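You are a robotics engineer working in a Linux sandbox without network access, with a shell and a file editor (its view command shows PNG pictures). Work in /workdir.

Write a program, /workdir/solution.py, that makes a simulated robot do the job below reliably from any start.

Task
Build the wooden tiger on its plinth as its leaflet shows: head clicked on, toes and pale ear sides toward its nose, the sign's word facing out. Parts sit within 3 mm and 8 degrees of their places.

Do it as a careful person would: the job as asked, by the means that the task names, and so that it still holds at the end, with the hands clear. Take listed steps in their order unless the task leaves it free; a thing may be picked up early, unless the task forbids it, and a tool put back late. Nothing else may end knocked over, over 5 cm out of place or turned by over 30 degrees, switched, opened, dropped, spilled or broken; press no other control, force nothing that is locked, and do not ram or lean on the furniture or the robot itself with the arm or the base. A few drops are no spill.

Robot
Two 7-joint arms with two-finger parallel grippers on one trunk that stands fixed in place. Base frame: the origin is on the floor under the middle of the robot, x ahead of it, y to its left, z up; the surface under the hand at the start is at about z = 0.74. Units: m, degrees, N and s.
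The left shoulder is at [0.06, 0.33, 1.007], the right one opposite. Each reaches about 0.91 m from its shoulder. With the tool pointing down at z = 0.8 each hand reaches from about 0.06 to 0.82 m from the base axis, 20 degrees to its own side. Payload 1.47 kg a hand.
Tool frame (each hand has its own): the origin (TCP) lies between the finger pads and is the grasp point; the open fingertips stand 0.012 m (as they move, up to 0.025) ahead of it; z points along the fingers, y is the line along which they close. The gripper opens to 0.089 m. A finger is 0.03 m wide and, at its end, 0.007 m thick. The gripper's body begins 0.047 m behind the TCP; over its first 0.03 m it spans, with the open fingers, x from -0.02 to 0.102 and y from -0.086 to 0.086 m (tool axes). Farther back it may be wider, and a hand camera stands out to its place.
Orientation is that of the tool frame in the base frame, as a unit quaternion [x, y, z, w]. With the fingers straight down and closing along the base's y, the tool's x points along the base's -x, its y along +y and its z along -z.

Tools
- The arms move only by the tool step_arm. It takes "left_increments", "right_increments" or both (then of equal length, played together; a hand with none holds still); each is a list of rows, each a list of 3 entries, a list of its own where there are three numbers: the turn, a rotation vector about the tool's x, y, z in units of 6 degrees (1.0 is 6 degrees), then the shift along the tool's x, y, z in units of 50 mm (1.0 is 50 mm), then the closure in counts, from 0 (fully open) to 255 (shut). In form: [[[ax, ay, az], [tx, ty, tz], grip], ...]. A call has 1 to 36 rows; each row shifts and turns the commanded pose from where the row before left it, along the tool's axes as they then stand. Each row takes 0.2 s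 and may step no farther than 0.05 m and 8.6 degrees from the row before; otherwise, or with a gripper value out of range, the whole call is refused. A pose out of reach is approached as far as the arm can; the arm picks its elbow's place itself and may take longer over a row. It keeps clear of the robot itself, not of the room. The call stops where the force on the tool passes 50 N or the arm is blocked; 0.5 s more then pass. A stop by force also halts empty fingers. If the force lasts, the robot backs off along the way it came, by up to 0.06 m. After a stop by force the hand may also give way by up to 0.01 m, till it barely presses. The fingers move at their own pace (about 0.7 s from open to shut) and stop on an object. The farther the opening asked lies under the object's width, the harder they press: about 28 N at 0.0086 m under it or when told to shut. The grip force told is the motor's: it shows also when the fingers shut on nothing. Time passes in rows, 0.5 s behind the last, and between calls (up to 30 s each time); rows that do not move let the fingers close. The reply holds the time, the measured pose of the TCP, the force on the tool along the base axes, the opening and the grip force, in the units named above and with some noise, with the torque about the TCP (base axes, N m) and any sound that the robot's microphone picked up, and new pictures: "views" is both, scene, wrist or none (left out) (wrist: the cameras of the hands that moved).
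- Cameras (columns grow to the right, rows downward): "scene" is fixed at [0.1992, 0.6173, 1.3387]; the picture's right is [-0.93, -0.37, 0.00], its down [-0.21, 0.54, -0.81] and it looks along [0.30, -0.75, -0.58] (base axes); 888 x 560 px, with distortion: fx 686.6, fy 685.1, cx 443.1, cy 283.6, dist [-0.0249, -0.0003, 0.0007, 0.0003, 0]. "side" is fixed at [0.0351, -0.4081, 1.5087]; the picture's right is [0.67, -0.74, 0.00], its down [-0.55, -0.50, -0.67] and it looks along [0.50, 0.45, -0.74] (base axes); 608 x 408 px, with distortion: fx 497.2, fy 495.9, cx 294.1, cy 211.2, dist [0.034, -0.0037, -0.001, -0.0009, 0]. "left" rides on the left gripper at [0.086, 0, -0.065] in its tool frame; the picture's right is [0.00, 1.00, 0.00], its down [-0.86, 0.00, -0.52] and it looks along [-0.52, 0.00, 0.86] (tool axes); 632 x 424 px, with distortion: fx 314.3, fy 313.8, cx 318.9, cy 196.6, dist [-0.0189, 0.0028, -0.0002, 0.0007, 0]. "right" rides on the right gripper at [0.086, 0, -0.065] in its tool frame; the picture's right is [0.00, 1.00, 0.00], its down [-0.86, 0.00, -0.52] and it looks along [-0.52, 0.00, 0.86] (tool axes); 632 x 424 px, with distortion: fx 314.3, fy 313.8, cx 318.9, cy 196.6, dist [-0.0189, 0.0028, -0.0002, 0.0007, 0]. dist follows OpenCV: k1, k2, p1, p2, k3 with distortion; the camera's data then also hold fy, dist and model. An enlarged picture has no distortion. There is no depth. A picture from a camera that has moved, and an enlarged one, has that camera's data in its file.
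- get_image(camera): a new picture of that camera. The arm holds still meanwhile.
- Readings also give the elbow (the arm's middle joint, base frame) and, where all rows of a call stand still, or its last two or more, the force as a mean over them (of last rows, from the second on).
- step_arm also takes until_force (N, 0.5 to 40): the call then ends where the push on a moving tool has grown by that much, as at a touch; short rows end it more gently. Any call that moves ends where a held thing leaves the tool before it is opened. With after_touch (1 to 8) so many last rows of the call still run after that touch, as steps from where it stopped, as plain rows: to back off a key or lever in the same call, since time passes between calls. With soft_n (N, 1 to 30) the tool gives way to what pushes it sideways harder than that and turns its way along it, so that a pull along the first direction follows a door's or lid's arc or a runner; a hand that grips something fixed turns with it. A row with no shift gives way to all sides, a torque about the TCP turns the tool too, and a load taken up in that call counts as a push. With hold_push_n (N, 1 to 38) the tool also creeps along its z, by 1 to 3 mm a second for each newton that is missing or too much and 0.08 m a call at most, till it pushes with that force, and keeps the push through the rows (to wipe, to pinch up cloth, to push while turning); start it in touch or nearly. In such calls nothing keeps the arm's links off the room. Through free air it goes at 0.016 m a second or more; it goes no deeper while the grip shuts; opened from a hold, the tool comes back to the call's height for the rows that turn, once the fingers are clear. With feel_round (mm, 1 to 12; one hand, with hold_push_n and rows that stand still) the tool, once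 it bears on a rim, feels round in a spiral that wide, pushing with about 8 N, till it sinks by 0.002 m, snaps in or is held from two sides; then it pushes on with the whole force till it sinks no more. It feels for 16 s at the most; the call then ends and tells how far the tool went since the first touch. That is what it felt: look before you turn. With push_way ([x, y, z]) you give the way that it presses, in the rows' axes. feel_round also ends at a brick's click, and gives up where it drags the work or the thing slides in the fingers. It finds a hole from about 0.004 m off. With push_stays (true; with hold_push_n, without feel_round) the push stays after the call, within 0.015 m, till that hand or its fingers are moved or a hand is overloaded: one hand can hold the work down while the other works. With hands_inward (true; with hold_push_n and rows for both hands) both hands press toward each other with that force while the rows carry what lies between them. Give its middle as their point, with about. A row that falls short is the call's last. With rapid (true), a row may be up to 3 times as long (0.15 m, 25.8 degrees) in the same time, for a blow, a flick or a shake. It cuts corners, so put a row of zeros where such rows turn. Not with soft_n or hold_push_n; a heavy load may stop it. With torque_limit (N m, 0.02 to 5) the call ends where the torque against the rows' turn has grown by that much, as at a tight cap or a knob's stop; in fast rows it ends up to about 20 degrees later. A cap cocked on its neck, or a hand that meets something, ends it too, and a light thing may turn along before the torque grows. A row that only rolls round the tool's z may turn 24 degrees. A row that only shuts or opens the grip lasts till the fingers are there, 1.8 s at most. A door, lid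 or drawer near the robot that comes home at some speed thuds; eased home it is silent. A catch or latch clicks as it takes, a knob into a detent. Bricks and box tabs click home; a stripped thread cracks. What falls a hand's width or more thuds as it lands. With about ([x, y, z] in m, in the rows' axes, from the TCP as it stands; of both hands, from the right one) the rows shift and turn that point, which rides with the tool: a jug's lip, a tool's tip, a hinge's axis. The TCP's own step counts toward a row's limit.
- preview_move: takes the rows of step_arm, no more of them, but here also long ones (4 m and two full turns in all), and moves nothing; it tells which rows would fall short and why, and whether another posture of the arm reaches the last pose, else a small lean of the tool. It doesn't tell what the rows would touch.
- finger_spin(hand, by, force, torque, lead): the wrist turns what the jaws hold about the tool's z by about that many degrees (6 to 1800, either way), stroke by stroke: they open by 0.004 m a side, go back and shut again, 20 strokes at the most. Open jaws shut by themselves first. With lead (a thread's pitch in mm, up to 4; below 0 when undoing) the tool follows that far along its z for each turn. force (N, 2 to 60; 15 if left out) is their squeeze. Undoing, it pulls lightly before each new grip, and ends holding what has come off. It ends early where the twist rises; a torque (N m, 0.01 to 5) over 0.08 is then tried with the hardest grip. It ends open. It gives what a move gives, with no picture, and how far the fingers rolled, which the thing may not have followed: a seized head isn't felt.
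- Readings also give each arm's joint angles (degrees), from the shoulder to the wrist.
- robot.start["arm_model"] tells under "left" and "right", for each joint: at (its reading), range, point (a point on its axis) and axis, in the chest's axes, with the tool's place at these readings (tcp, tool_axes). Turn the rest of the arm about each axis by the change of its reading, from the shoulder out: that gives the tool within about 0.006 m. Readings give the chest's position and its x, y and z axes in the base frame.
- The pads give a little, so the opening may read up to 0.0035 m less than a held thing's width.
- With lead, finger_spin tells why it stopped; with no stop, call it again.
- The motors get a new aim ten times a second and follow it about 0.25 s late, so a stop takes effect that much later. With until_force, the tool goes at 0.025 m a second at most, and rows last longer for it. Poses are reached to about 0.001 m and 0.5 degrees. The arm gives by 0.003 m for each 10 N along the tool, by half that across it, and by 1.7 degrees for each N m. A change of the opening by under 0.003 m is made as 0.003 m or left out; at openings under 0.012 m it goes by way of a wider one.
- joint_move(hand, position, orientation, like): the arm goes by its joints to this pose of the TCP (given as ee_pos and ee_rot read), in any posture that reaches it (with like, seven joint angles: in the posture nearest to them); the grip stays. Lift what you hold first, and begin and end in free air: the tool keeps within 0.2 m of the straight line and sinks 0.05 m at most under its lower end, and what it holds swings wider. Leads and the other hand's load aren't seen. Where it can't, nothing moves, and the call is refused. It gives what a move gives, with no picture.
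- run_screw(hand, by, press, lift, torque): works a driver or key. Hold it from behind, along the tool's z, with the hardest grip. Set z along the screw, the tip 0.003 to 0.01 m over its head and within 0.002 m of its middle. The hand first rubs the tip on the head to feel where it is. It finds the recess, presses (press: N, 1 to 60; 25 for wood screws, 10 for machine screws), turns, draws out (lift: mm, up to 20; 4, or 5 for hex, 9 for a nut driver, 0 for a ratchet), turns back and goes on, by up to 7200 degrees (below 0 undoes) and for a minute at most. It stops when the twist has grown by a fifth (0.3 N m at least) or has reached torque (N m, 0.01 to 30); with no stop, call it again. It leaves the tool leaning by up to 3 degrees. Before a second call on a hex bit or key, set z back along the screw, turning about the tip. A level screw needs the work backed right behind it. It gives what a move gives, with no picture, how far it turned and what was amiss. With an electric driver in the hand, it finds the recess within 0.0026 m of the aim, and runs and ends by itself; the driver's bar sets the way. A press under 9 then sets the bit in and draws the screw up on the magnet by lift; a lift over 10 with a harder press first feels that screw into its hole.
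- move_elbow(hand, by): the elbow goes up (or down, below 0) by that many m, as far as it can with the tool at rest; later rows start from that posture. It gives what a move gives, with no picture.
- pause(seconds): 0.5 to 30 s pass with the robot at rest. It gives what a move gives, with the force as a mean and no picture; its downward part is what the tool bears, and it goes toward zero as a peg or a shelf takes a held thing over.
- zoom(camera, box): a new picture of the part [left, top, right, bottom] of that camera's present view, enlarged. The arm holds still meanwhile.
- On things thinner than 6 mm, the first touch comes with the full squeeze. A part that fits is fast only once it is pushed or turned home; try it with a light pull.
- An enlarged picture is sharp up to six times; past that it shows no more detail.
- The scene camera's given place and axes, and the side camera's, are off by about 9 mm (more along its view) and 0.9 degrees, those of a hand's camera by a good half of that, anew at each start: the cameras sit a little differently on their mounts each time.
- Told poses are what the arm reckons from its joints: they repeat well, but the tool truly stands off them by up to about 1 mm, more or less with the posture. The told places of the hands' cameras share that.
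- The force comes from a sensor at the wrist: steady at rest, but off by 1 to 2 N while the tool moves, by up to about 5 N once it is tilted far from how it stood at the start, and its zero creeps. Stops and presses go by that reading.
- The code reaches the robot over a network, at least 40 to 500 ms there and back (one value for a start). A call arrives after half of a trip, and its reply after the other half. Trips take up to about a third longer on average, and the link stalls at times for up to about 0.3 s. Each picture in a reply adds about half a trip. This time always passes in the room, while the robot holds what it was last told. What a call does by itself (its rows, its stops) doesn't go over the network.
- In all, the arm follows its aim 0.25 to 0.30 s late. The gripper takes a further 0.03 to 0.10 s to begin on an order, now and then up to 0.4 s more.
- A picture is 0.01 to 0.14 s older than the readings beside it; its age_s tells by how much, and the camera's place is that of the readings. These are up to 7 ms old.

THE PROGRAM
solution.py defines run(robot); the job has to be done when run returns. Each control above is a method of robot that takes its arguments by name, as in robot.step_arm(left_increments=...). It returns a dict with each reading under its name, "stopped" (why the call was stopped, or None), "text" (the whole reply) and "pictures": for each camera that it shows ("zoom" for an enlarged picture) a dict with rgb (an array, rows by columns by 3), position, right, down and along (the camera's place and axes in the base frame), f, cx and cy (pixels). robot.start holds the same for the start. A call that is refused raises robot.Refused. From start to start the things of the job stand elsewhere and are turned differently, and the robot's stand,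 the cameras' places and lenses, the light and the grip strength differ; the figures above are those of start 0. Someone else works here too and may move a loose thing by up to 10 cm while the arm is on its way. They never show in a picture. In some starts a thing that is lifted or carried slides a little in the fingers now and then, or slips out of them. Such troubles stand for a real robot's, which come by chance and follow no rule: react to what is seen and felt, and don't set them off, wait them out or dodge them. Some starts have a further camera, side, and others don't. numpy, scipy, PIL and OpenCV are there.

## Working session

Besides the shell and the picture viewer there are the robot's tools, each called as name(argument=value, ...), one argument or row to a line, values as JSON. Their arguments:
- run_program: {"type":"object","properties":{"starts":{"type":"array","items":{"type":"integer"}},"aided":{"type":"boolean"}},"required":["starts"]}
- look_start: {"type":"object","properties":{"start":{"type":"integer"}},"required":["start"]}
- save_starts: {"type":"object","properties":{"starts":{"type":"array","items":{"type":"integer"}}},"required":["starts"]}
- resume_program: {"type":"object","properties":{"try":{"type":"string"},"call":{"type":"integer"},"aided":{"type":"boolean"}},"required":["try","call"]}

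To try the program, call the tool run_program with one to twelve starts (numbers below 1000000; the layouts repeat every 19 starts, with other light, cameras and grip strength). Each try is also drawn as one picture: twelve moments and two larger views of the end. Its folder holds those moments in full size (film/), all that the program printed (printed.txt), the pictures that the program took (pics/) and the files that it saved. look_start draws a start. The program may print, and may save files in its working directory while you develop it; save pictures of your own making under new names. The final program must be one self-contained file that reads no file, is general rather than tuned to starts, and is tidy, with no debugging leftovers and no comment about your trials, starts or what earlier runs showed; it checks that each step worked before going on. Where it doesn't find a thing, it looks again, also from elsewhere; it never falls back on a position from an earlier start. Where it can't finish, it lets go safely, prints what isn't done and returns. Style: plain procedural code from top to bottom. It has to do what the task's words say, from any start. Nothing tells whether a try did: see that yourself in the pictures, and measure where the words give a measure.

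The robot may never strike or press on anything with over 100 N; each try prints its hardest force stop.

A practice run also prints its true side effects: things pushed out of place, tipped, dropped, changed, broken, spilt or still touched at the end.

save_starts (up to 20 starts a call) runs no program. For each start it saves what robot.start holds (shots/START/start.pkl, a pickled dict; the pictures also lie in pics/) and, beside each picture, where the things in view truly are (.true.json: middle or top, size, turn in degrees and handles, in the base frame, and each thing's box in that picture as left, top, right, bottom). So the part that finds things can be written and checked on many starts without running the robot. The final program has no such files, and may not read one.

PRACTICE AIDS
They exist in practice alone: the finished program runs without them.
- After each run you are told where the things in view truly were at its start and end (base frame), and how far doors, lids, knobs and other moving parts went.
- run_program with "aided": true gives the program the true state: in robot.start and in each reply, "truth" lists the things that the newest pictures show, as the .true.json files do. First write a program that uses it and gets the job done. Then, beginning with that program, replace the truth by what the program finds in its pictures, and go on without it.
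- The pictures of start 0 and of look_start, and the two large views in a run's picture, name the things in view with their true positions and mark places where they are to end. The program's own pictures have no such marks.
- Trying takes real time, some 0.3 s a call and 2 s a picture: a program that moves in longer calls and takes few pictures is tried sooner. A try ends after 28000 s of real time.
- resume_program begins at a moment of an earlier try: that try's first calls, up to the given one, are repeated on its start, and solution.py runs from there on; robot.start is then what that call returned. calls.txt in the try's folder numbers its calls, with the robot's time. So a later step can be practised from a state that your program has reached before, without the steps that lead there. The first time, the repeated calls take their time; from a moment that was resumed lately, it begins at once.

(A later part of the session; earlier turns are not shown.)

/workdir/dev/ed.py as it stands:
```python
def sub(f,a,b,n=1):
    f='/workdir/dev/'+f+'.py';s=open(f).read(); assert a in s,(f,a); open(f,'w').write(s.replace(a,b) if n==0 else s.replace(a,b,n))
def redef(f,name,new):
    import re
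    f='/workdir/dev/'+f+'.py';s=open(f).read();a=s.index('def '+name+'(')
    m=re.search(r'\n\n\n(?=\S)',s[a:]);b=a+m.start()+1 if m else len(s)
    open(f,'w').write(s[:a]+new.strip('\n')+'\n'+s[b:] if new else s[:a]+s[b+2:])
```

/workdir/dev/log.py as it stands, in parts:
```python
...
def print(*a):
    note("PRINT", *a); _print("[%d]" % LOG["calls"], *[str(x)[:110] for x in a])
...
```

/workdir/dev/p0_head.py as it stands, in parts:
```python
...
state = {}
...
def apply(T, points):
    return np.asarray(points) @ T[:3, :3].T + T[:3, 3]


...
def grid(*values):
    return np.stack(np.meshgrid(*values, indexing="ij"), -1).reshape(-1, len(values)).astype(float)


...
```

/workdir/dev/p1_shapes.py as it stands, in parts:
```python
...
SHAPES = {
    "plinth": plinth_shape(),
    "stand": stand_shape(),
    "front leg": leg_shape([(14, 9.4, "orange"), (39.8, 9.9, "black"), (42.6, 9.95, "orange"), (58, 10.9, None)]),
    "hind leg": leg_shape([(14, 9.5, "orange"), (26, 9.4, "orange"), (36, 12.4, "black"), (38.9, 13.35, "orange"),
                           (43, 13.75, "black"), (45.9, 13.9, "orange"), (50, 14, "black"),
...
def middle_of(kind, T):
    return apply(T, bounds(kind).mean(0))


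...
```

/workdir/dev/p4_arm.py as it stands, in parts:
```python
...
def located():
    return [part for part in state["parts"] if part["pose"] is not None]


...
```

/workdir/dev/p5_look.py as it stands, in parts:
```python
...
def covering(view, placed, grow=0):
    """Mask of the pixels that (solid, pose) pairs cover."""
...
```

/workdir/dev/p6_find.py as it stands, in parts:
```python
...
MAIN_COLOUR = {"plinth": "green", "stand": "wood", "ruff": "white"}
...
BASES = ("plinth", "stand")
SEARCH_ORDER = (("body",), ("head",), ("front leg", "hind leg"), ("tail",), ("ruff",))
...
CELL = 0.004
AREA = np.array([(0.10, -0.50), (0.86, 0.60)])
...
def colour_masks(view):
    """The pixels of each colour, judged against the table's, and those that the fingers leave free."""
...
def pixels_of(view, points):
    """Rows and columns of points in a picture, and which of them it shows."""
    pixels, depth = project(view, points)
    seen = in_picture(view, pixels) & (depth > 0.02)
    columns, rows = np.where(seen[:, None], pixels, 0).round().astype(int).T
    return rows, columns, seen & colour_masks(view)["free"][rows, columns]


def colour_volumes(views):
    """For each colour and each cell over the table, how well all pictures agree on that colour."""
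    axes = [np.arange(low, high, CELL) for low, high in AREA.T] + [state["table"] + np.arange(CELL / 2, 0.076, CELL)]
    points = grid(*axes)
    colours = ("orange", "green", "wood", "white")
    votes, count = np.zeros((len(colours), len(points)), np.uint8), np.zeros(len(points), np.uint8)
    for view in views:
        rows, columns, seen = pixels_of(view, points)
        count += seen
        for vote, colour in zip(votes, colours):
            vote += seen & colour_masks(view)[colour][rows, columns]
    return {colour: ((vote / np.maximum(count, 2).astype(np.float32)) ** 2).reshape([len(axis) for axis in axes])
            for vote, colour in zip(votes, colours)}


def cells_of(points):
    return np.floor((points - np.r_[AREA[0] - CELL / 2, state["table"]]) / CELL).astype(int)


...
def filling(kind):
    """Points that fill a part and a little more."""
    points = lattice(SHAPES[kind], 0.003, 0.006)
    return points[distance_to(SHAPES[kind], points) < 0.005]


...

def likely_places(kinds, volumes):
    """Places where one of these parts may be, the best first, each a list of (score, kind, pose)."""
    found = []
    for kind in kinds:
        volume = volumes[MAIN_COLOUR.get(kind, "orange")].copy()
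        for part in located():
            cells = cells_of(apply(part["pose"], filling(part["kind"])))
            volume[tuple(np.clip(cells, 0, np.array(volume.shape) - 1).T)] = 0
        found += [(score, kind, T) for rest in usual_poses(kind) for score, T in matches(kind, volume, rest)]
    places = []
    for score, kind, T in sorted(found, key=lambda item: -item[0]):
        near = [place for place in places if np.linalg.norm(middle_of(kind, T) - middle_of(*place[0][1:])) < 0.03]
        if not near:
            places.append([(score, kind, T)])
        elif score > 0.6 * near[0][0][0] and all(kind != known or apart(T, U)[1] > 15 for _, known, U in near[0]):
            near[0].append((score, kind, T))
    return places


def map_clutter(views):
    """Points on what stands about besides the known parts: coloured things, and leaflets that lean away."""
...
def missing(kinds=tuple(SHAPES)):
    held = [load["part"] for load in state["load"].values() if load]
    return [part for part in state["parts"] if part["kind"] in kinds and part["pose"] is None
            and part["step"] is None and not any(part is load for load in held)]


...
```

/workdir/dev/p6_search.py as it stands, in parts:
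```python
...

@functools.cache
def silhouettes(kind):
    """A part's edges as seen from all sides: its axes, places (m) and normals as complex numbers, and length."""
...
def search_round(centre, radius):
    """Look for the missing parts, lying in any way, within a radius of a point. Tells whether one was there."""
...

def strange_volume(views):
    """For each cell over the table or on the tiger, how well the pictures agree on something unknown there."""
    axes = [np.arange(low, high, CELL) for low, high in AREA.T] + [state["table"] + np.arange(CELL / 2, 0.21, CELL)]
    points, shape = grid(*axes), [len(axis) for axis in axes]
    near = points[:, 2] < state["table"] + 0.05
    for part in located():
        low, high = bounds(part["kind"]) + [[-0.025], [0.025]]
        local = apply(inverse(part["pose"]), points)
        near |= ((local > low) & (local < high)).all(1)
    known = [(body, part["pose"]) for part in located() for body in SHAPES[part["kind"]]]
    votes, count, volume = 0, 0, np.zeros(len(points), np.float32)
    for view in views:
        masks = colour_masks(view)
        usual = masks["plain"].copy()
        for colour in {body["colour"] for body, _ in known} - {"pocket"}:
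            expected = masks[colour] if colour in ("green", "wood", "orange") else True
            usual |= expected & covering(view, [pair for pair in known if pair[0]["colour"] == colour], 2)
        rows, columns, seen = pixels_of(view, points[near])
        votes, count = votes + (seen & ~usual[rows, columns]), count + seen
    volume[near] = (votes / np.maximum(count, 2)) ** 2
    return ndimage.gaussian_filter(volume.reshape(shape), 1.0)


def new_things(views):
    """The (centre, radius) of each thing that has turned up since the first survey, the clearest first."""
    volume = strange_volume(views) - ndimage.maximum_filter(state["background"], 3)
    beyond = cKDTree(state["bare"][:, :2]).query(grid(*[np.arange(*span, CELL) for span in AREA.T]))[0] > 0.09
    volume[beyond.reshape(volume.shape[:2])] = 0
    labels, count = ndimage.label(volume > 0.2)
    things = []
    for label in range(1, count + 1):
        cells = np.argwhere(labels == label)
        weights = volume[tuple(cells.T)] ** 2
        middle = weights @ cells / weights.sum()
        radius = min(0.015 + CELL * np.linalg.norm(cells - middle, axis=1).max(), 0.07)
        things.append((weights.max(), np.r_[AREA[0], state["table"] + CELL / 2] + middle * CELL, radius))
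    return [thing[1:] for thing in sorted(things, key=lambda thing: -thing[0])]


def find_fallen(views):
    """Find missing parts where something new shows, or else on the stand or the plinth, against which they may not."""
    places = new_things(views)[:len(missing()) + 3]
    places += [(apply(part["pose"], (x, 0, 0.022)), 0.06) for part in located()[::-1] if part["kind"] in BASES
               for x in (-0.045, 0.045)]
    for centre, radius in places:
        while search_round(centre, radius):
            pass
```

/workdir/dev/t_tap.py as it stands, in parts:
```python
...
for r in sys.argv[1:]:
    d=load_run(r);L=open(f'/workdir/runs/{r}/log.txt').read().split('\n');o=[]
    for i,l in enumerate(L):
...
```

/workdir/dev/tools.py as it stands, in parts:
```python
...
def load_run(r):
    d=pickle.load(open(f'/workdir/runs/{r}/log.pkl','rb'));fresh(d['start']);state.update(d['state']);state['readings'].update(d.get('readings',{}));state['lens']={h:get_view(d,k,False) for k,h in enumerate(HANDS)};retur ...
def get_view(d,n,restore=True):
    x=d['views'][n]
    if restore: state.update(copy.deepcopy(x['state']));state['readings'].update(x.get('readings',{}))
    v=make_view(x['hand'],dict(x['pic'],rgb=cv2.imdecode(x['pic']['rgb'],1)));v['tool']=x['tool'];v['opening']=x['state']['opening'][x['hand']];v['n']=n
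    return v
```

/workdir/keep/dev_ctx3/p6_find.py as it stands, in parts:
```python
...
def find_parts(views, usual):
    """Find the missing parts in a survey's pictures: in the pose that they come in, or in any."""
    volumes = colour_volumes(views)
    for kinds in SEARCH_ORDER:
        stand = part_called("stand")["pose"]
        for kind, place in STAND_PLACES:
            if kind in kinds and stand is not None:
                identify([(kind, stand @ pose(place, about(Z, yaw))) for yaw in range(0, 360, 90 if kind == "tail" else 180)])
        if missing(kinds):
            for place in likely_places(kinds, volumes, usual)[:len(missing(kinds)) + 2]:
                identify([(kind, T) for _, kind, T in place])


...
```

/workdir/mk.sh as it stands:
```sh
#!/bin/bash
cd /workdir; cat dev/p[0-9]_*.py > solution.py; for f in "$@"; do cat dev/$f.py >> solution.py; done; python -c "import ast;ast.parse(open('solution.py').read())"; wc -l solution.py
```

View /workdir/runs/018_start8/film.png

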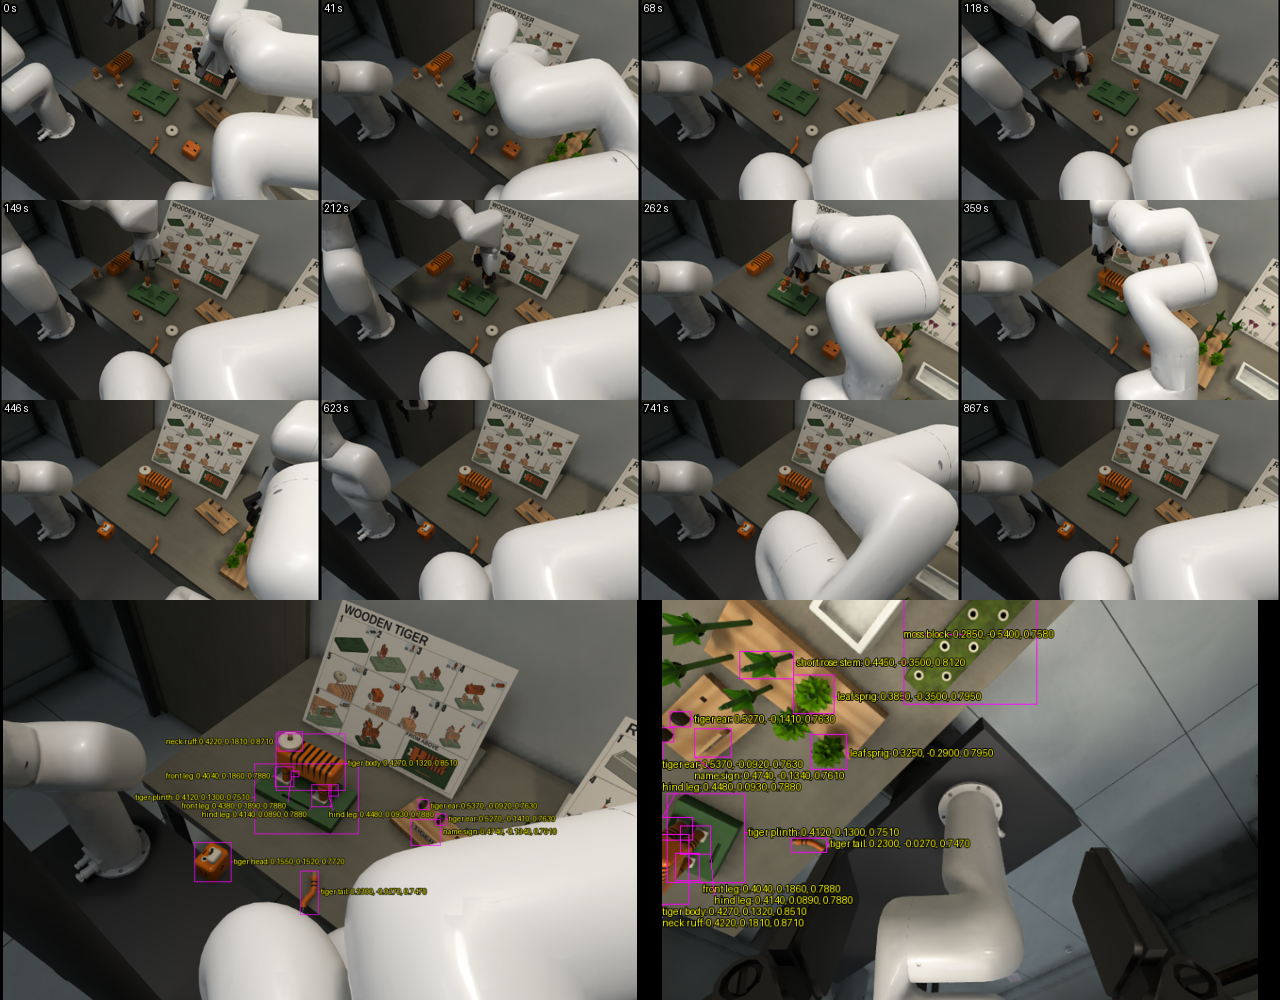

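```bash
cd /workdir; grep -v "^\S* \S*     [lr] " runs/018_start18/log.txt | awk -F'[][ ]' '$2>=555 && $2<800' | grep -v confirm | cut -c1-170 | head -70; grep -h "low way\|DROP\|DEPTH" runs/018_start*/log.txt | cut -c1-150 | head -60
```

```text
[558 1067s]   measure sign [169] (-0.6 -0.3 -0.1)(0.2 -0.4 0.4) 0.62 869 x19
[561 1071s]   measure sign [169, 170] (-0.1 -0.1 1.1)(0.2 0.8 -0.4) 0.82 964 x12
[563 1075s]   gap 70.0 of 70.0
[565 1080s]   low way (0 -0 -8 -8 -8 -8 -8 -8 -8 -8 -8 -8) off (-0.0 0.3 -0.8)(0.0 0.0 0.0)
[566 1082s] DROP sign 1.0 (263 16 837)
[568 1084s] PRINT Taking stock, since the sign was dropped.
[603 1151s] identify sign [185] 4 (487 -173 760) yaw 77 0.46 383 rival sign 0.29 592 rejected
[608 1169s] search (343 184 918) r 70 [186, 187] False ['sign 0.57', 'sign 0.32'] []
[612 1196s] search (408 -3 938) r 37 [188, 189] False ['sign 0.72', 'sign 0.50'] []
[616 1222s] search (321 101 932) r 54 [190, 191] False ['sign 0.62', 'sign 0.39'] []
[620 1253s] search (352 80 889) r 42 [192, 193] False ['sign 0.68', 'sign 0.46'] []
[622 1282s] search (525 -141 761) r 60 [194] False ['sign 0.83'] []
[628 1296s] search (506 -229 761) r 60 [195, 196] False ['sign 0.67', 'sign 0.44'] []
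[636 1325s] search (340 118 762) r 60 [197, 198] False ['sign 0.68', 'sign -0.10'] []
[638 1347s] search (388 42 762) r 60 [199] False ['sign 0.72'] []
[664 1399s] identify sign [210] 4 (487 -180 761) yaw 77 0.04 477 rival sign 0.15 730 rejected
[668 1420s] search (348 68 917) r 70 [211, 212] False ['sign 0.69', 'sign 0.58'] []
[670 1445s] search (848 -142 774) r 34 [213] False ['sign 0.54'] []
[676 1465s] search (314 156 915) r 70 [214, 215] False ['sign 0.68', 'sign 0.35'] []
[681 1492s] search (568 -306 776) r 28 [216, 217] False ['sign 0.69', 'sign 0.41'] []
[685 1509s] search (526 -140 762) r 60 [218, 219] False ['sign 0.99', 'sign 0.51'] []
[689 1525s] search (506 -228 762) r 60 [220, 221] False ['sign 0.84', 'sign 0.50'] []
[697 1552s] search (340 118 762) r 60 [222, 223] False ['sign 0.79', 'sign 0.00'] []
[701 1579s] search (388 43 762) r 60 [224] False ['sign -0.10'] []
[727 1629s] identify sign [235] 4 (487 -180 761) yaw 76 0.04 471 rival sign 0.15 722 rejected
[731 1650s] search (321 121 912) r 70 [236, 237] False ['sign 0.66', 'sign 0.52'] []
[735 1677s] search (571 -306 775) r 31 [238, 239] False ['sign 0.68', 'sign 0.47'] []
[740 1702s] search (693 295 769) r 35 [240, 241] False ['sign 0.62', 'sign 0.43'] []
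[743 1715s] search (272 -257 774) r 35 [242] False ['sign 0.47'] []
[747 1728s] search (526 -141 762) r 60 [243, 244] False ['sign 0.85', 'sign 0.57'] []
[751 1748s] search (506 -228 762) r 60 [245, 246] True ['sign 1.00', 'sign 0.64'] [('sign', '(477 -181 774)', '(-0.00 0.70 0.71)')]
[751 1748s]   plan sign 14.0 cpu 11
[751 1748s] take right sign (0 4 31) slant 0 cost 0.0
[754 1773s]   measure sign [247] (20.3 -3.3 0.7)(-3.8 -17.0 -0.1) 0.58 725 x19
[756 1776s] PRINT Taking stock, since the sign is not where it was.
[792 1840s] identify sign [263] 4 (484 -172 759) yaw 77 0.49 432 rival sign 0.15 653 rejected
[797 1857s] search (342 182 917) r 70 [264, 265] False ['sign 0.56', 'sign 0.42'] []
[0 0s] WILL DROP {0, 10, 6}
[59 116s]   low way (0 25 4 -19 -25 -25 -22 -13 -13 -13) off (0.4 1.8 -0.6)(0.0 0.0 0.0)
[61 120s] DROP front leg 0.7 (524 128 838)
[118 244s]   low way (0 0 9 16 17 17 17 16) off (-0.3 -0.9 -0.5)(-0.0 0.1 -0.1)
[147 293s]   low way (0 19 4 -8 -8 -8 -8 -9 -9 2) off (-0.5 -0.2 -0.0)(0.0 -0.0 -0.1)
[163 316s]   low way (0 0 0 0 0 0 1 1) off (1.2 -0.3 0.2)(0.0 0.0 0.0)
[193 360s]   low way (0 0 10 18 18 18 18) off (-1.1 0.0 0.9)(0.0 -0.0 0.1)
[216 398s]   low way (0 0 0 0 0 0 0 0 6 16 16 29 52 71) off (1.1 0.2 0.6)(-0.5 0.2 0.1)
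[248 443s]   low way (0 0 0 0 0 0 0 14 14 14 14 14 23 38 40 41 41 39 34 33 34 34 53 72) off (2.4 0.0 1.0)(-0.1 0.1 -0.0)
[280 488s]   low way (0 0 1 3 0 0 0 8 25 48 70 91 112 131) off (-1.0 -1.9 1.0)(0.3 -0.2 -0.1)
[309 536s]   low way (0 0 0 0 0 0 0 1 1 0 0 0 8 31) off (0.2 -0.4 0.2)(0.0 0.0 0.0)
[310 541s] DROP head 1.0 (454 172 944)
[361 652s]   low way (0 25 48 69 90 109 119 120) off (1.1 -0.3 0.2)(0.0 0.0 0.0)
[396 704s]   low way (0 1 0 6 25 48 72 96 113 135 152 168) off (0.8 1.4 -0.7)(-0.1 -0.0 -0.0)
[424 741s]   low way (0 22 38 60 77 96 116 127 145 156 173) off (0.5 -0.3 0.4)(-0.1 0.1 -0.0)
[453 801s]   low way (0 3 3 3 6 8 15 16 18 37 48) off (-0.7 0.5 -0.2)(-0.2 0.2 0.0)
[498 866s]   low way (0 0 -8 -11 -11 -11 -11 -11 -11 -11 -11 -11 -11 -11 -11 -11 -11 -11 -4) off (0.9 -0.3 0.4)(0.0 0.0 0.0)
[498 866s] DROP sign 0.0 (426 183 786)
[0 0s] WILL DROP {0, 9, 10, 5}
[61 131s]   low way (0 0 0 0 0 0 0 1 13 13 13) off (-0.2 -0.1 -0.3)(0.1 0.0 -0.0)
[63 134s] DROP front leg 0.1 (373 152 839)
[122 250s]   low way (0 0 0 0 0 0 0) off (0.3 -0.1 -1.1)(0.1 -0.1 0.0)
[162 318s]   low way (0 1 6 19 27 19 3 2 2 2 2 2 2) off (-0.6 -0.3 -0.6)(0.1 -0.1 -0.0)
[177 340s]   low way (0 0 0 0 0 6) off (-0.8 0.1 -1.1)(0.0 0.0 0.0)
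[200 376s]   low way (0 15 -7 -25 -25 -19 -10 -10 -9) off (-0.1 0.2 0.4)(-0.1 0.3 -0.0)
[228 424s]   low way (0 0 0 0 12 28 50 69 76 76) off (-1.0 -0.3 0.2)(-0.1 -0.1 0.0)
[285 520s]   low way (0 0 8 26 36 36 37 52 68 89 112 120) off (-0.5 0.2 -0.3)(0.0 0.0 0.0)
[286 522s] DROP ruff 0.0 (320 45 917)
[344 682s]   low way (0 25 50 69 76 96 97) off (-0.9 -0.5 0.5)(0.0 0.0 0.0)
[371 727s]   low way (0 25 50 47 22 -2 -25 -25 -25 -25 -25 -25 -23 -7 13 32 52 71 91 96 96 110 121) off (-0.2 -1.2 2.0)(0.2 -0.1 0.0)
[408 786s]   low way (0 13 13 1 -7 -7 -8 -9 -12 -12 -12 -10 0 18 38 60 82 105 129 149 160) off (0.7 0.2 0.1)(0.0 0.0 0.0)
[435 823s]   low way (0 0 -1 -1 -7 -7 -7 -7 -7 -7 1 23 44 67 87 105 124 145 166 174 191) off (-0.2 -0.0 -0.4)(0.0 0.0 0.0)
[467 880s]   low way (0 11 21 25 49 73 98) off (0.2 -0.7 0.4)(0.0 0.0 0.0)
[469 884s] DROP tail 0.4 (425 45 919)
[520 1010s]   low way (0 -1 -3 -5 -2 19 42) off (-0.3 -0.4 0.6)(0.0 0.0 0.0)
[536 1032s]   low way (0 13 30 47) off (-1.6 0.6 -0.7)(0.1 0.0 0.1)
[565 1080s]   low way (0 -0 -8 -8 -8 -8 -8 -8 -8 -8 -8 -8) off (-0.0 0.3 -0.8)(0.0 0.0 0.0)
[566 1082s] DROP sign 1.0 (263 16 837)
[0 0s] WILL DROP {8, 10, 6, 7}
[57 123s]   low way (0 9 9 9 9) off (0.5 -0.6 0.1)(-0.2 -0.2 -0.1)
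[84 166s]   low way (0 5 -17 -25 -25 -25 -25 -24 -10 -9 -9 -9 -9 -6 1 1) off (0.7 -0.5 -0.5)(-0.0 0.2 -0.0)
[140 254s]   low way (0 15 15 16 39 62 76) off (0.3 -0.3 -0.5)(0.3 -0.1 0.1)
[175 307s]   low way (0 0 0 6 20 40 62 76 77 77 77 78 84) off (0.9 0.8 1.5)(0.0 0.0 0.0)
[204 354s]   low way (0 0 0 -4 -7 -4 20 43 64 85 106 125) off (-0.6 -0.0 -0.3)(0.0 -0.2 -0.1)
[233 405s]   low way (0 0 0 0 4 16 16 22 22 22 32 54 78 103 127 142) off (0.1 0.4 0.0)(-0.0 0.1 0.1)
[234 406s] DROP head 0.1 (369 134 930)
```

```bash
cd /workdir; cat dev/env.py dev/tools.py dev/ed.py; cat dev/t_search.py | head -40
```

```text
import pickle,sys,os,time
MODS=globals().get('MODS',sorted(f[:-3] for f in os.listdir('/workdir/dev') if f[0]=='p' and f[1].isdigit()))
for f in MODS: exec(compile(open(f'/workdir/dev/{f}.py').read(),f+'.py','exec'))
exec(open('/workdir/dev/tools.py').read())
NAMES={'tiger plinth':'plinth','front leg':'front leg','hind leg':'hind leg','tiger body':'body','neck ruff':'ruff','tiger head':'head','tiger ear':'ear','tiger tail':'tail','name sign':'sign','parts stand':'stand'}
KINDS=('plinth','stand','front leg','front leg','hind leg','hind leg','body','ruff','head','ear','ear','tail','sign')
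def tpose(t):
    k=NAMES[t['name']];R=about(Z,t['yaw']);b=bounds(k).mean(0);c=np.array(t['centre'])
    return pose(np.r_[(c-R@b)[:2],t['foot_top_z'][0]],R)
def fresh(st):
    state.clear()
    state.update(readings=dict(st),offset={h:np.eye(4) for h in HANDS},counts={h:0 for h in HANDS},opening={h:.0889 for h in HANDS},camera={h:CAMERA.copy() for h in HANDS},
      load={h:None for h in HANDS},table=.74,mishaps=0,parts=[dict(kind=k,pose=None,step=None) for k in KINDS],clutter=np.zeros((0,3)),chest=pose(st['chest position'],np.array(st['chest axes']).T),
      arm={h:{k:np.array(v,float) for k,v in st['arm_model'][h].items()} for h in HANDS})
def survey_data(s):
    d=loadshots('006_start%d'%s);fresh(d['start'])
    V=[dict(make_view(x['hand'],x['pic']),tag=x['tag']) for x in d['shots'] if x['tag']=='survey']
    state['lens']={v['hand']:{k:v[k] for k in('hand','f','centre','size')} for v in V}
    T={}
    for t in d['start']['truth']+sum([x['truth'] for x in d['shots']],[]):
        if t['name'] in NAMES: T[(t['name'],tuple(np.round(t['centre'],2)))]=t
    return V,list(T.values())
STARTS=[0,1,2,3,4,5,7,9,10,13,14,17]
import pickle,sys,os,time,glob,copy
sys.path.insert(0,'/workdir')
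from sheet import sheet
import truth as TR
np.set_printoptions(precision=2,suppress=True,linewidth=170)
def rgb_of(view,gam=.7): return (255*(np.clip(view['smooth'],0,255)/255.)**gam).astype('u1').copy()
def overlay(view,items,others=[],gam=.7):
    im=rgb_of(view,gam)
    for solids,T in items:
        pl,ways,off,w=edge_offsets(view,solids,T,others,0.0008)
        px=project(view,pl)[0]
        for p,o,ww in zip(px,off,w):
            c=(0,255,0) if ww>.3 and abs(o)<.0003 else (255,0,255) if ww>.3 else (0,80,255)
            cv2.circle(im,tuple((p*16).astype(int)),14,c,-1,cv2.LINE_AA,4)
    return im
def loadshots(r): return pickle.load(open(f'/workdir/runs/{r}/shots.pkl','rb'))
def desc(T): return np.r_[T[:3,3]*1e3,Rotation.from_matrix(T[:3,:3]).as_euler('ZYX',degrees=True)]
def topmap(extra=None,scale=400):
    im=np.zeros((int(1.0*scale),int(1.3*scale),3),'u1')+30
    def put(P,col):
        for p in P[np.argsort(P[:,2])]:
            cv2.circle(im,(int((.65-p[1])*scale),int((1.05-p[0])*scale)),2,col(p),-1)
    put(state['clutter'],lambda p:tuple(int(c) for c in cv2.applyColorMap(np.uint8([[np.clip((p[2]-.74)/.3*255,0,255)]]),cv2.COLORMAP_JET)[0,0][::-1]))
    for part in state['parts']:
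        if part['pose'] is not None: put(apply(part['pose'],SKINS[part['kind']][::5]),lambda p:(230,230,230))
    return im
def load_run(r):
    d=pickle.load(open(f'/workdir/runs/{r}/log.pkl','rb'));fresh(d['start']);state.update(d['state']);state['readings'].update(d.get('readings',{}));state['lens']={h:get_view(d,k,False) for k,h in enumerate(HANDS)};return d
def get_view(d,n,restore=True):
    x=d['views'][n]
    if restore: state.update(copy.deepcopy(x['state']));state['readings'].update(x.get('readings',{}))
    v=make_view(x['hand'],dict(x['pic'],rgb=cv2.imdecode(x['pic']['rgb'],1)));v['tool']=x['tool'];v['opening']=x['state']['opening'][x['hand']];v['n']=n
    return v
def sub(f,a,b,n=1):
    f='/workdir/dev/'+f+'.py';s=open(f).read(); assert a in s,(f,a); open(f,'w').write(s.replace(a,b) if n==0 else s.replace(a,b,n))
def redef(f,name,new):
    import re
    f='/workdir/dev/'+f+'.py';s=open(f).read();a=s.index('def '+name+'(')
    m=re.search(r'\n\n\n(?=\S)',s[a:]);b=a+m.start()+1 if m else len(s)
    open(f,'w').write(s[:a]+new.strip('\n')+'\n'+s[b:] if new else s[:a]+s[b+2:])
exec(open('/workdir/dev/env.py').read());exec(open('/workdir/dev/dropdata.py').read())
rng=np.random.default_rng(0)
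for r in [DROPS[int(a)] for a in sys.argv[1:]]:
    d=load_run(r);sv,cs=drop_cases(r);o=[]
    for kind,c,ns in cs:
        if len(ns)<2 or kind not in ('ear','sign','front leg'): continue
        V=[get_view(d,n) for n in ns];t0=time.time()
        G=guess_poses(kind,V[0],c+rng.uniform(-.006,.006,3),.02);T,s1,_=best_free_fit(kind,G,V[:1])
        T,s,_=best_free_fit(kind,G+[T]+guess_poses(kind,V[1],middle_of(kind,T),.015),V)
        o.append('%s %.2f/%.2f e%.0f %s %ds'%(kind,s1,s,np.linalg.norm(middle_of(kind,T)-c)*1e3,np.round(T[2,:3],2),time.time()-t0))
    print('; '.join(o))
```

```bash
cd /workdir/dev; export OMP_NUM_THREADS=1 OPENBLAS_NUM_THREADS=1; PYTHONPATH=. python - <<'EOF'
from ed import *
redef('p6_find','colour_volumes','''
def cell_centres(heights):
    return grid(*[np.arange(low, high, CELL) for low, high in AREA.T], state["table"] + np.array(heights))


def agreement(views, masks, top):
    """For each cell over the table, up to a height, how well the pictures agree that it lies in their masks."""
    layers = []
    for height in np.arange(CELL / 2, top, CELL):
        points, votes, count = cell_centres([height]), 0, 0
        for view, mask in zip(views, masks):
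            rows, columns, seen = pixels_of(view, points)
            votes, count = votes + (seen & mask[rows, columns]), count + seen
        layers.append(np.float32(votes / np.maximum(count, 2)) ** 2)
    return np.stack(layers, 1).reshape(len(np.arange(*AREA[:, 0], CELL)), -1, len(layers))


def colour_volumes(views):
    return {colour: agreement(views, [colour_masks(view)[colour] for view in views], 0.076)
            for colour in ("orange", "green", "wood", "white")}
''')
redef('p6_search','strange_volume','''
def strange_volume(views):
    """For each cell over the table, how well the pictures agree on something unknown there."""
    known, strange = [(body, part["pose"]) for part in located() for body in SHAPES[part["kind"]]], []
    for view in views:
        masks = colour_masks(view)
        usual = masks["plain"].copy()
        for colour in {body["colour"] for body, _ in known} - {"pocket"}:
            expected = masks[colour] if colour in ("green", "wood", "orange") else True
            usual |= expected & covering(view, [pair for pair in known if pair[0]["colour"] == colour], 2)
        strange.append(~usual)
    return ndimage.gaussian_filter(agreement(views, strange, 0.21), 1.0)


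def cells_of_parts(shape):
    """Mask of the cells that the known parts fill."""
    filled = np.zeros(shape, bool)
    for part in located():
        cells = cells_of(apply(part["pose"], filling(part["kind"])))
        filled[tuple(np.clip(cells, 0, np.array(shape) - 1).T)] = True
    return filled
''')
sub('p6_search','''    """The (centre, radius) of each thing that has turned up since the first survey, the clearest first."""
    volume = strange_volume(views) - ndimage.maximum_filter(state["background"], 3)
    beyond = cKDTree(state["bare"][:, :2]).query(grid(*[np.arange(*span, CELL) for span in AREA.T]))[0] > 0.09
''','''    """The (centre, radius) of each thing that has turned up on the table or the tiger, the clearest first."""
    volume = strange_volume(views) - ndimage.maximum_filter(state["background"], 3)
    volume *= ndimage.maximum_filter(cells_of_parts(volume.shape), 9) | (np.arange(volume.shape[2]) * CELL < 0.05)
    beyond = cKDTree(state["bare"]).query(cell_centres([0]))[0] > 0.09
''')
s=open('p6_search.py').read();a=s.index('def cells_of_parts');b=s.index('def new_things');fn=s[a:b];open('p6_search.py','w').write(s[:a]+s[b:])
sub('p6_find','def likely_places(',fn+'def likely_places(')
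sub('p6_find','''        volume = volumes[MAIN_COLOUR.get(kind, "orange")].copy()
        for part in located():
            cells = cells_of(apply(part["pose"], filling(part["kind"])))
            volume[tuple(np.clip(cells, 0, np.array(volume.shape) - 1).T)] = 0
''','''        volume = volumes[MAIN_COLOUR.get(kind, "orange")]
        volume = volume * ~cells_of_parts(volume.shape)
''')
redef('p6_search','find_fallen','''
def find_fallen(views, volumes):
    """Find missing parts where something new or their colour shows, or else on the stand or the plinth."""
    places = new_things(views)[:len(missing()) + 3]
    for kinds in SEARCH_ORDER:
        if missing(kinds):
            places.insert(1, *[(middle_of(*place[0][1:]), 0.035) for place in likely_places(kinds, volumes)[:1]] or [None])
    places += [(apply(part["pose"], (x, 0, 0.022)), 0.06) for part in located()[::-1] if part["kind"] in BASES
               for x in (-0.045, 0.045)]
    for centre, radius in places:
        while search_round(centre, radius):
            pass
''')
sub('p6_search','''    for kinds in SEARCH_ORDER:
        if missing(kinds):
            places.insert(1, *[(middle_of(*place[0][1:]), 0.035) for place in likely_places(kinds, volumes)[:1]] or [None])
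''','''    places[1:1] = [(middle_of(kind, T), 0.035) for kinds in SEARCH_ORDER if missing(kinds)
                   for (_, kind, T), *_ in likely_places(kinds, volumes)[:1]]
''')
sub('p8_build','find_fallen(views)','find_fallen(views, volumes)')
sub('p7_plan','@functools.cache\ndef grasps','@functools.lru_cache(2)\ndef grasps')
EOF
cd ..; python dev/t_mem.py; cat > dev/t_new.py <<'EOF'
exec(open('/workdir/dev/env.py').read())
import re
for r in sys.argv[1:]:
    d=load_run(r);W=[n for n,v in enumerate(d['views']) if n>1 and v['pic']['f']<330]
    groups=[];
    for n in W:
        if groups and n==groups[-1][-1]+1: groups[-1].append(n)
        else: groups.append([n])
    groups=[g for g in groups if len(g)>=6]
    V=[get_view(d,n) for n in groups[0]]
    L=open(f'/workdir/runs/{r}/log.txt').read()
    k=int(re.search(r'measure .*? \[(\d+)\]',L[L.index('take '):]).group(1));get_view(d,k);bg=strange_volume(V)
    for g in groups[1:5]:
        V=[get_view(d,n) for n in g];map_clutter(V);state['background']=bg
        call=d['views'][g[-1]]['call']
        nxt=[l for l in L.split('\n') if l and int(l[1:].split()[0])>call and (' search ' in l and 'True' in l or 'identify' in l and 'OK' in l)][:1]
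        print(r,call,[p['kind'] for p in missing()],[(np.round(c*1e3).astype(int).tolist(),round(q*1e3)) for c,q in new_things(V)[:4]])
        vol=colour_volumes(V);print('    colour',[(kind,np.round(middle_of(kind,T)*1e3).astype(int).tolist()) for kinds in SEARCH_ORDER if missing(kinds) for (_,kind,T),*_ in likely_places(kinds,vol)[:1]],'| was',[x[:15]+x[-75:] for x in nxt])
EOF
python dev/t_new.py 018_start8 018_start11 018_start18 017_start7
```

```text
import 135 now 104
log 162 now 162
views 186 now 186 [array([632, 424]), array([632, 421])]
clutter 245 now 245 0.26592278480529785
vol 245 now 245 1.4710538387298584
strange 249 now 250 1.0836801528930664
front leg 50544 267 now 267 0.4372282028198242
hind leg 50544 285 now 286 0.43796324729919434
body 20736 360 now 288 0.32287049293518066
ruff 31104 360 now 281 0.2665219306945801
head 10368 360 now 286 0.11182880401611328
ear 8640 360 now 281 0.07462000846862793
tail 34560 360 now 286 0.294597864151001
sign 17280 360 now 288 0.1306769847869873
018_start8 256 ['head'] [([342, 457, 742], 21)]
    colour [('head', [151, 157, 763])] | was []
018_start8 309 ['head'] [([268, -245, 753], 63), ([233, 43, 787], 45), ([266, 463, 765], 42), ([446, 463, 762], 46)]
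    colour [('head', [160, 146, 763])] | was []
018_start8 358 ['head'] [([626, 311, 775], 43), ([231, -210, 782], 53), ([231, 113, 784], 70), ([445, 464, 760], 48)]
    colour [('head', [160, 144, 763])] | was []
018_start11 83 ['front leg'] [([458, 185, 754], 60)]
    colour [('hind leg', [646, -102, 773])] | was ["[108 204s] sear8', 'front leg 0.90'] [('front leg', '(451 188 750)', '(0.02 1.00 -0.03)')]"]
018_start11 334 ['head'] [([447, 172, 764], 65), ([267, 409, 741], 24), ([506, 108, 901], 17)]
    colour [('head', [449, 174, 762])] | was ["[352 621s] sear['head 1.00', 'head 1.00'] [('head', '(454 171 762)', '(-0.00 0.00 1.00)')]"]
018_start11 522 ['sign'] [([427, 175, 759], 54), ([586, 97, 749], 40), ([265, 410, 741], 22)]
    colour [] | was ["[539 945s] sear ['sign 0.95', 'sign 0.95'] [('sign', '(426 174 756)', '(0.00 0.01 1.00)')]"]
018_start18 85 ['front leg'] [([357, 236, 756], 67)]
    colour [('front leg', [684, -79, 773])] | was ["[112 215s] sear', 'front leg 0.86'] [('front leg', '(360 239 751)', '(-0.05 1.00 -0.03)')]"]
018_start18 310 ['ruff'] [([317, 42, 768], 51), ([320, 76, 866], 17), ([335, 116, 904], 27), ([324, 68, 850], 21)]
    colour [('ruff', [244, -432, 746])] | was ["[331 636s] sear['ruff 0.88', 'ruff 0.86'] [('ruff', '(320 46 769)', '(-0.01 -0.02 1.00)')]"]
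018_start18 491 ['tail'] [([529, -85, 751], 64), ([514, -112, 787], 18)]
    colour [('tail', [529, -83, 746])] | was ["[509 972s] sear'tail 0.64', 'tail 0.83'] [('tail', '(530 -82 746)', '(0.29 -0.95 -0.12)')]"]
018_start18 590 ['sign'] []
    colour [] | was ["[751 1748s] sea'sign 1.00', 'sign 0.64'] [('sign', '(477 -181 774)', '(-0.00 0.70 0.71)')]"]
017_start7 66 ['ear', 'ear', 'sign'] [([730, 232, 779], 65), ([457, 364, 759], 48), ([250, 75, 763], 69), ([502, 360, 745], 30)]
    colour [] | was ["[114 346s] sear, 'sign 0.65', 'ear 0.77'] [('ear', '(534 -162 762)', '(0.00 -0.13 0.99)')]"]
017_start7 160 ['front leg'] [([502, 89, 757], 60), ([700, -424, 758], 15)]
    colour [('hind leg', [702, -150, 774])] | was ['[165 478s] idenntify stand [72] 21 (510 -171 749) yaw -80 0.78 637 rival stand 0.59 704 OK']
017_start7 344 ['body'] [([347, 55, 769], 70), ([700, -424, 755], 17), ([682, -409, 769], 20)]
    colour [('body', [332, 40, 779])] | was ["[367 838s] searnd leg 0.73', 'body 0.82'] [('body', '(342 51 812)', '(-0.63 -0.01 0.78)')]"]
017_start7 504 ['ruff'] [([352, -269, 757], 59), ([700, -424, 754], 19), ([684, -408, 772], 22)]
    colour [('ruff', [244, -420, 747])] | was ["[523 1290s] sea['ruff 0.82', 'ruff 0.87'] [('ruff', '(350 -270 747)', '(0.01 0.00 1.00)')]"]
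```

```bash
cd /workdir; ./mk.sh log
```

```text
2317 solution.py
```

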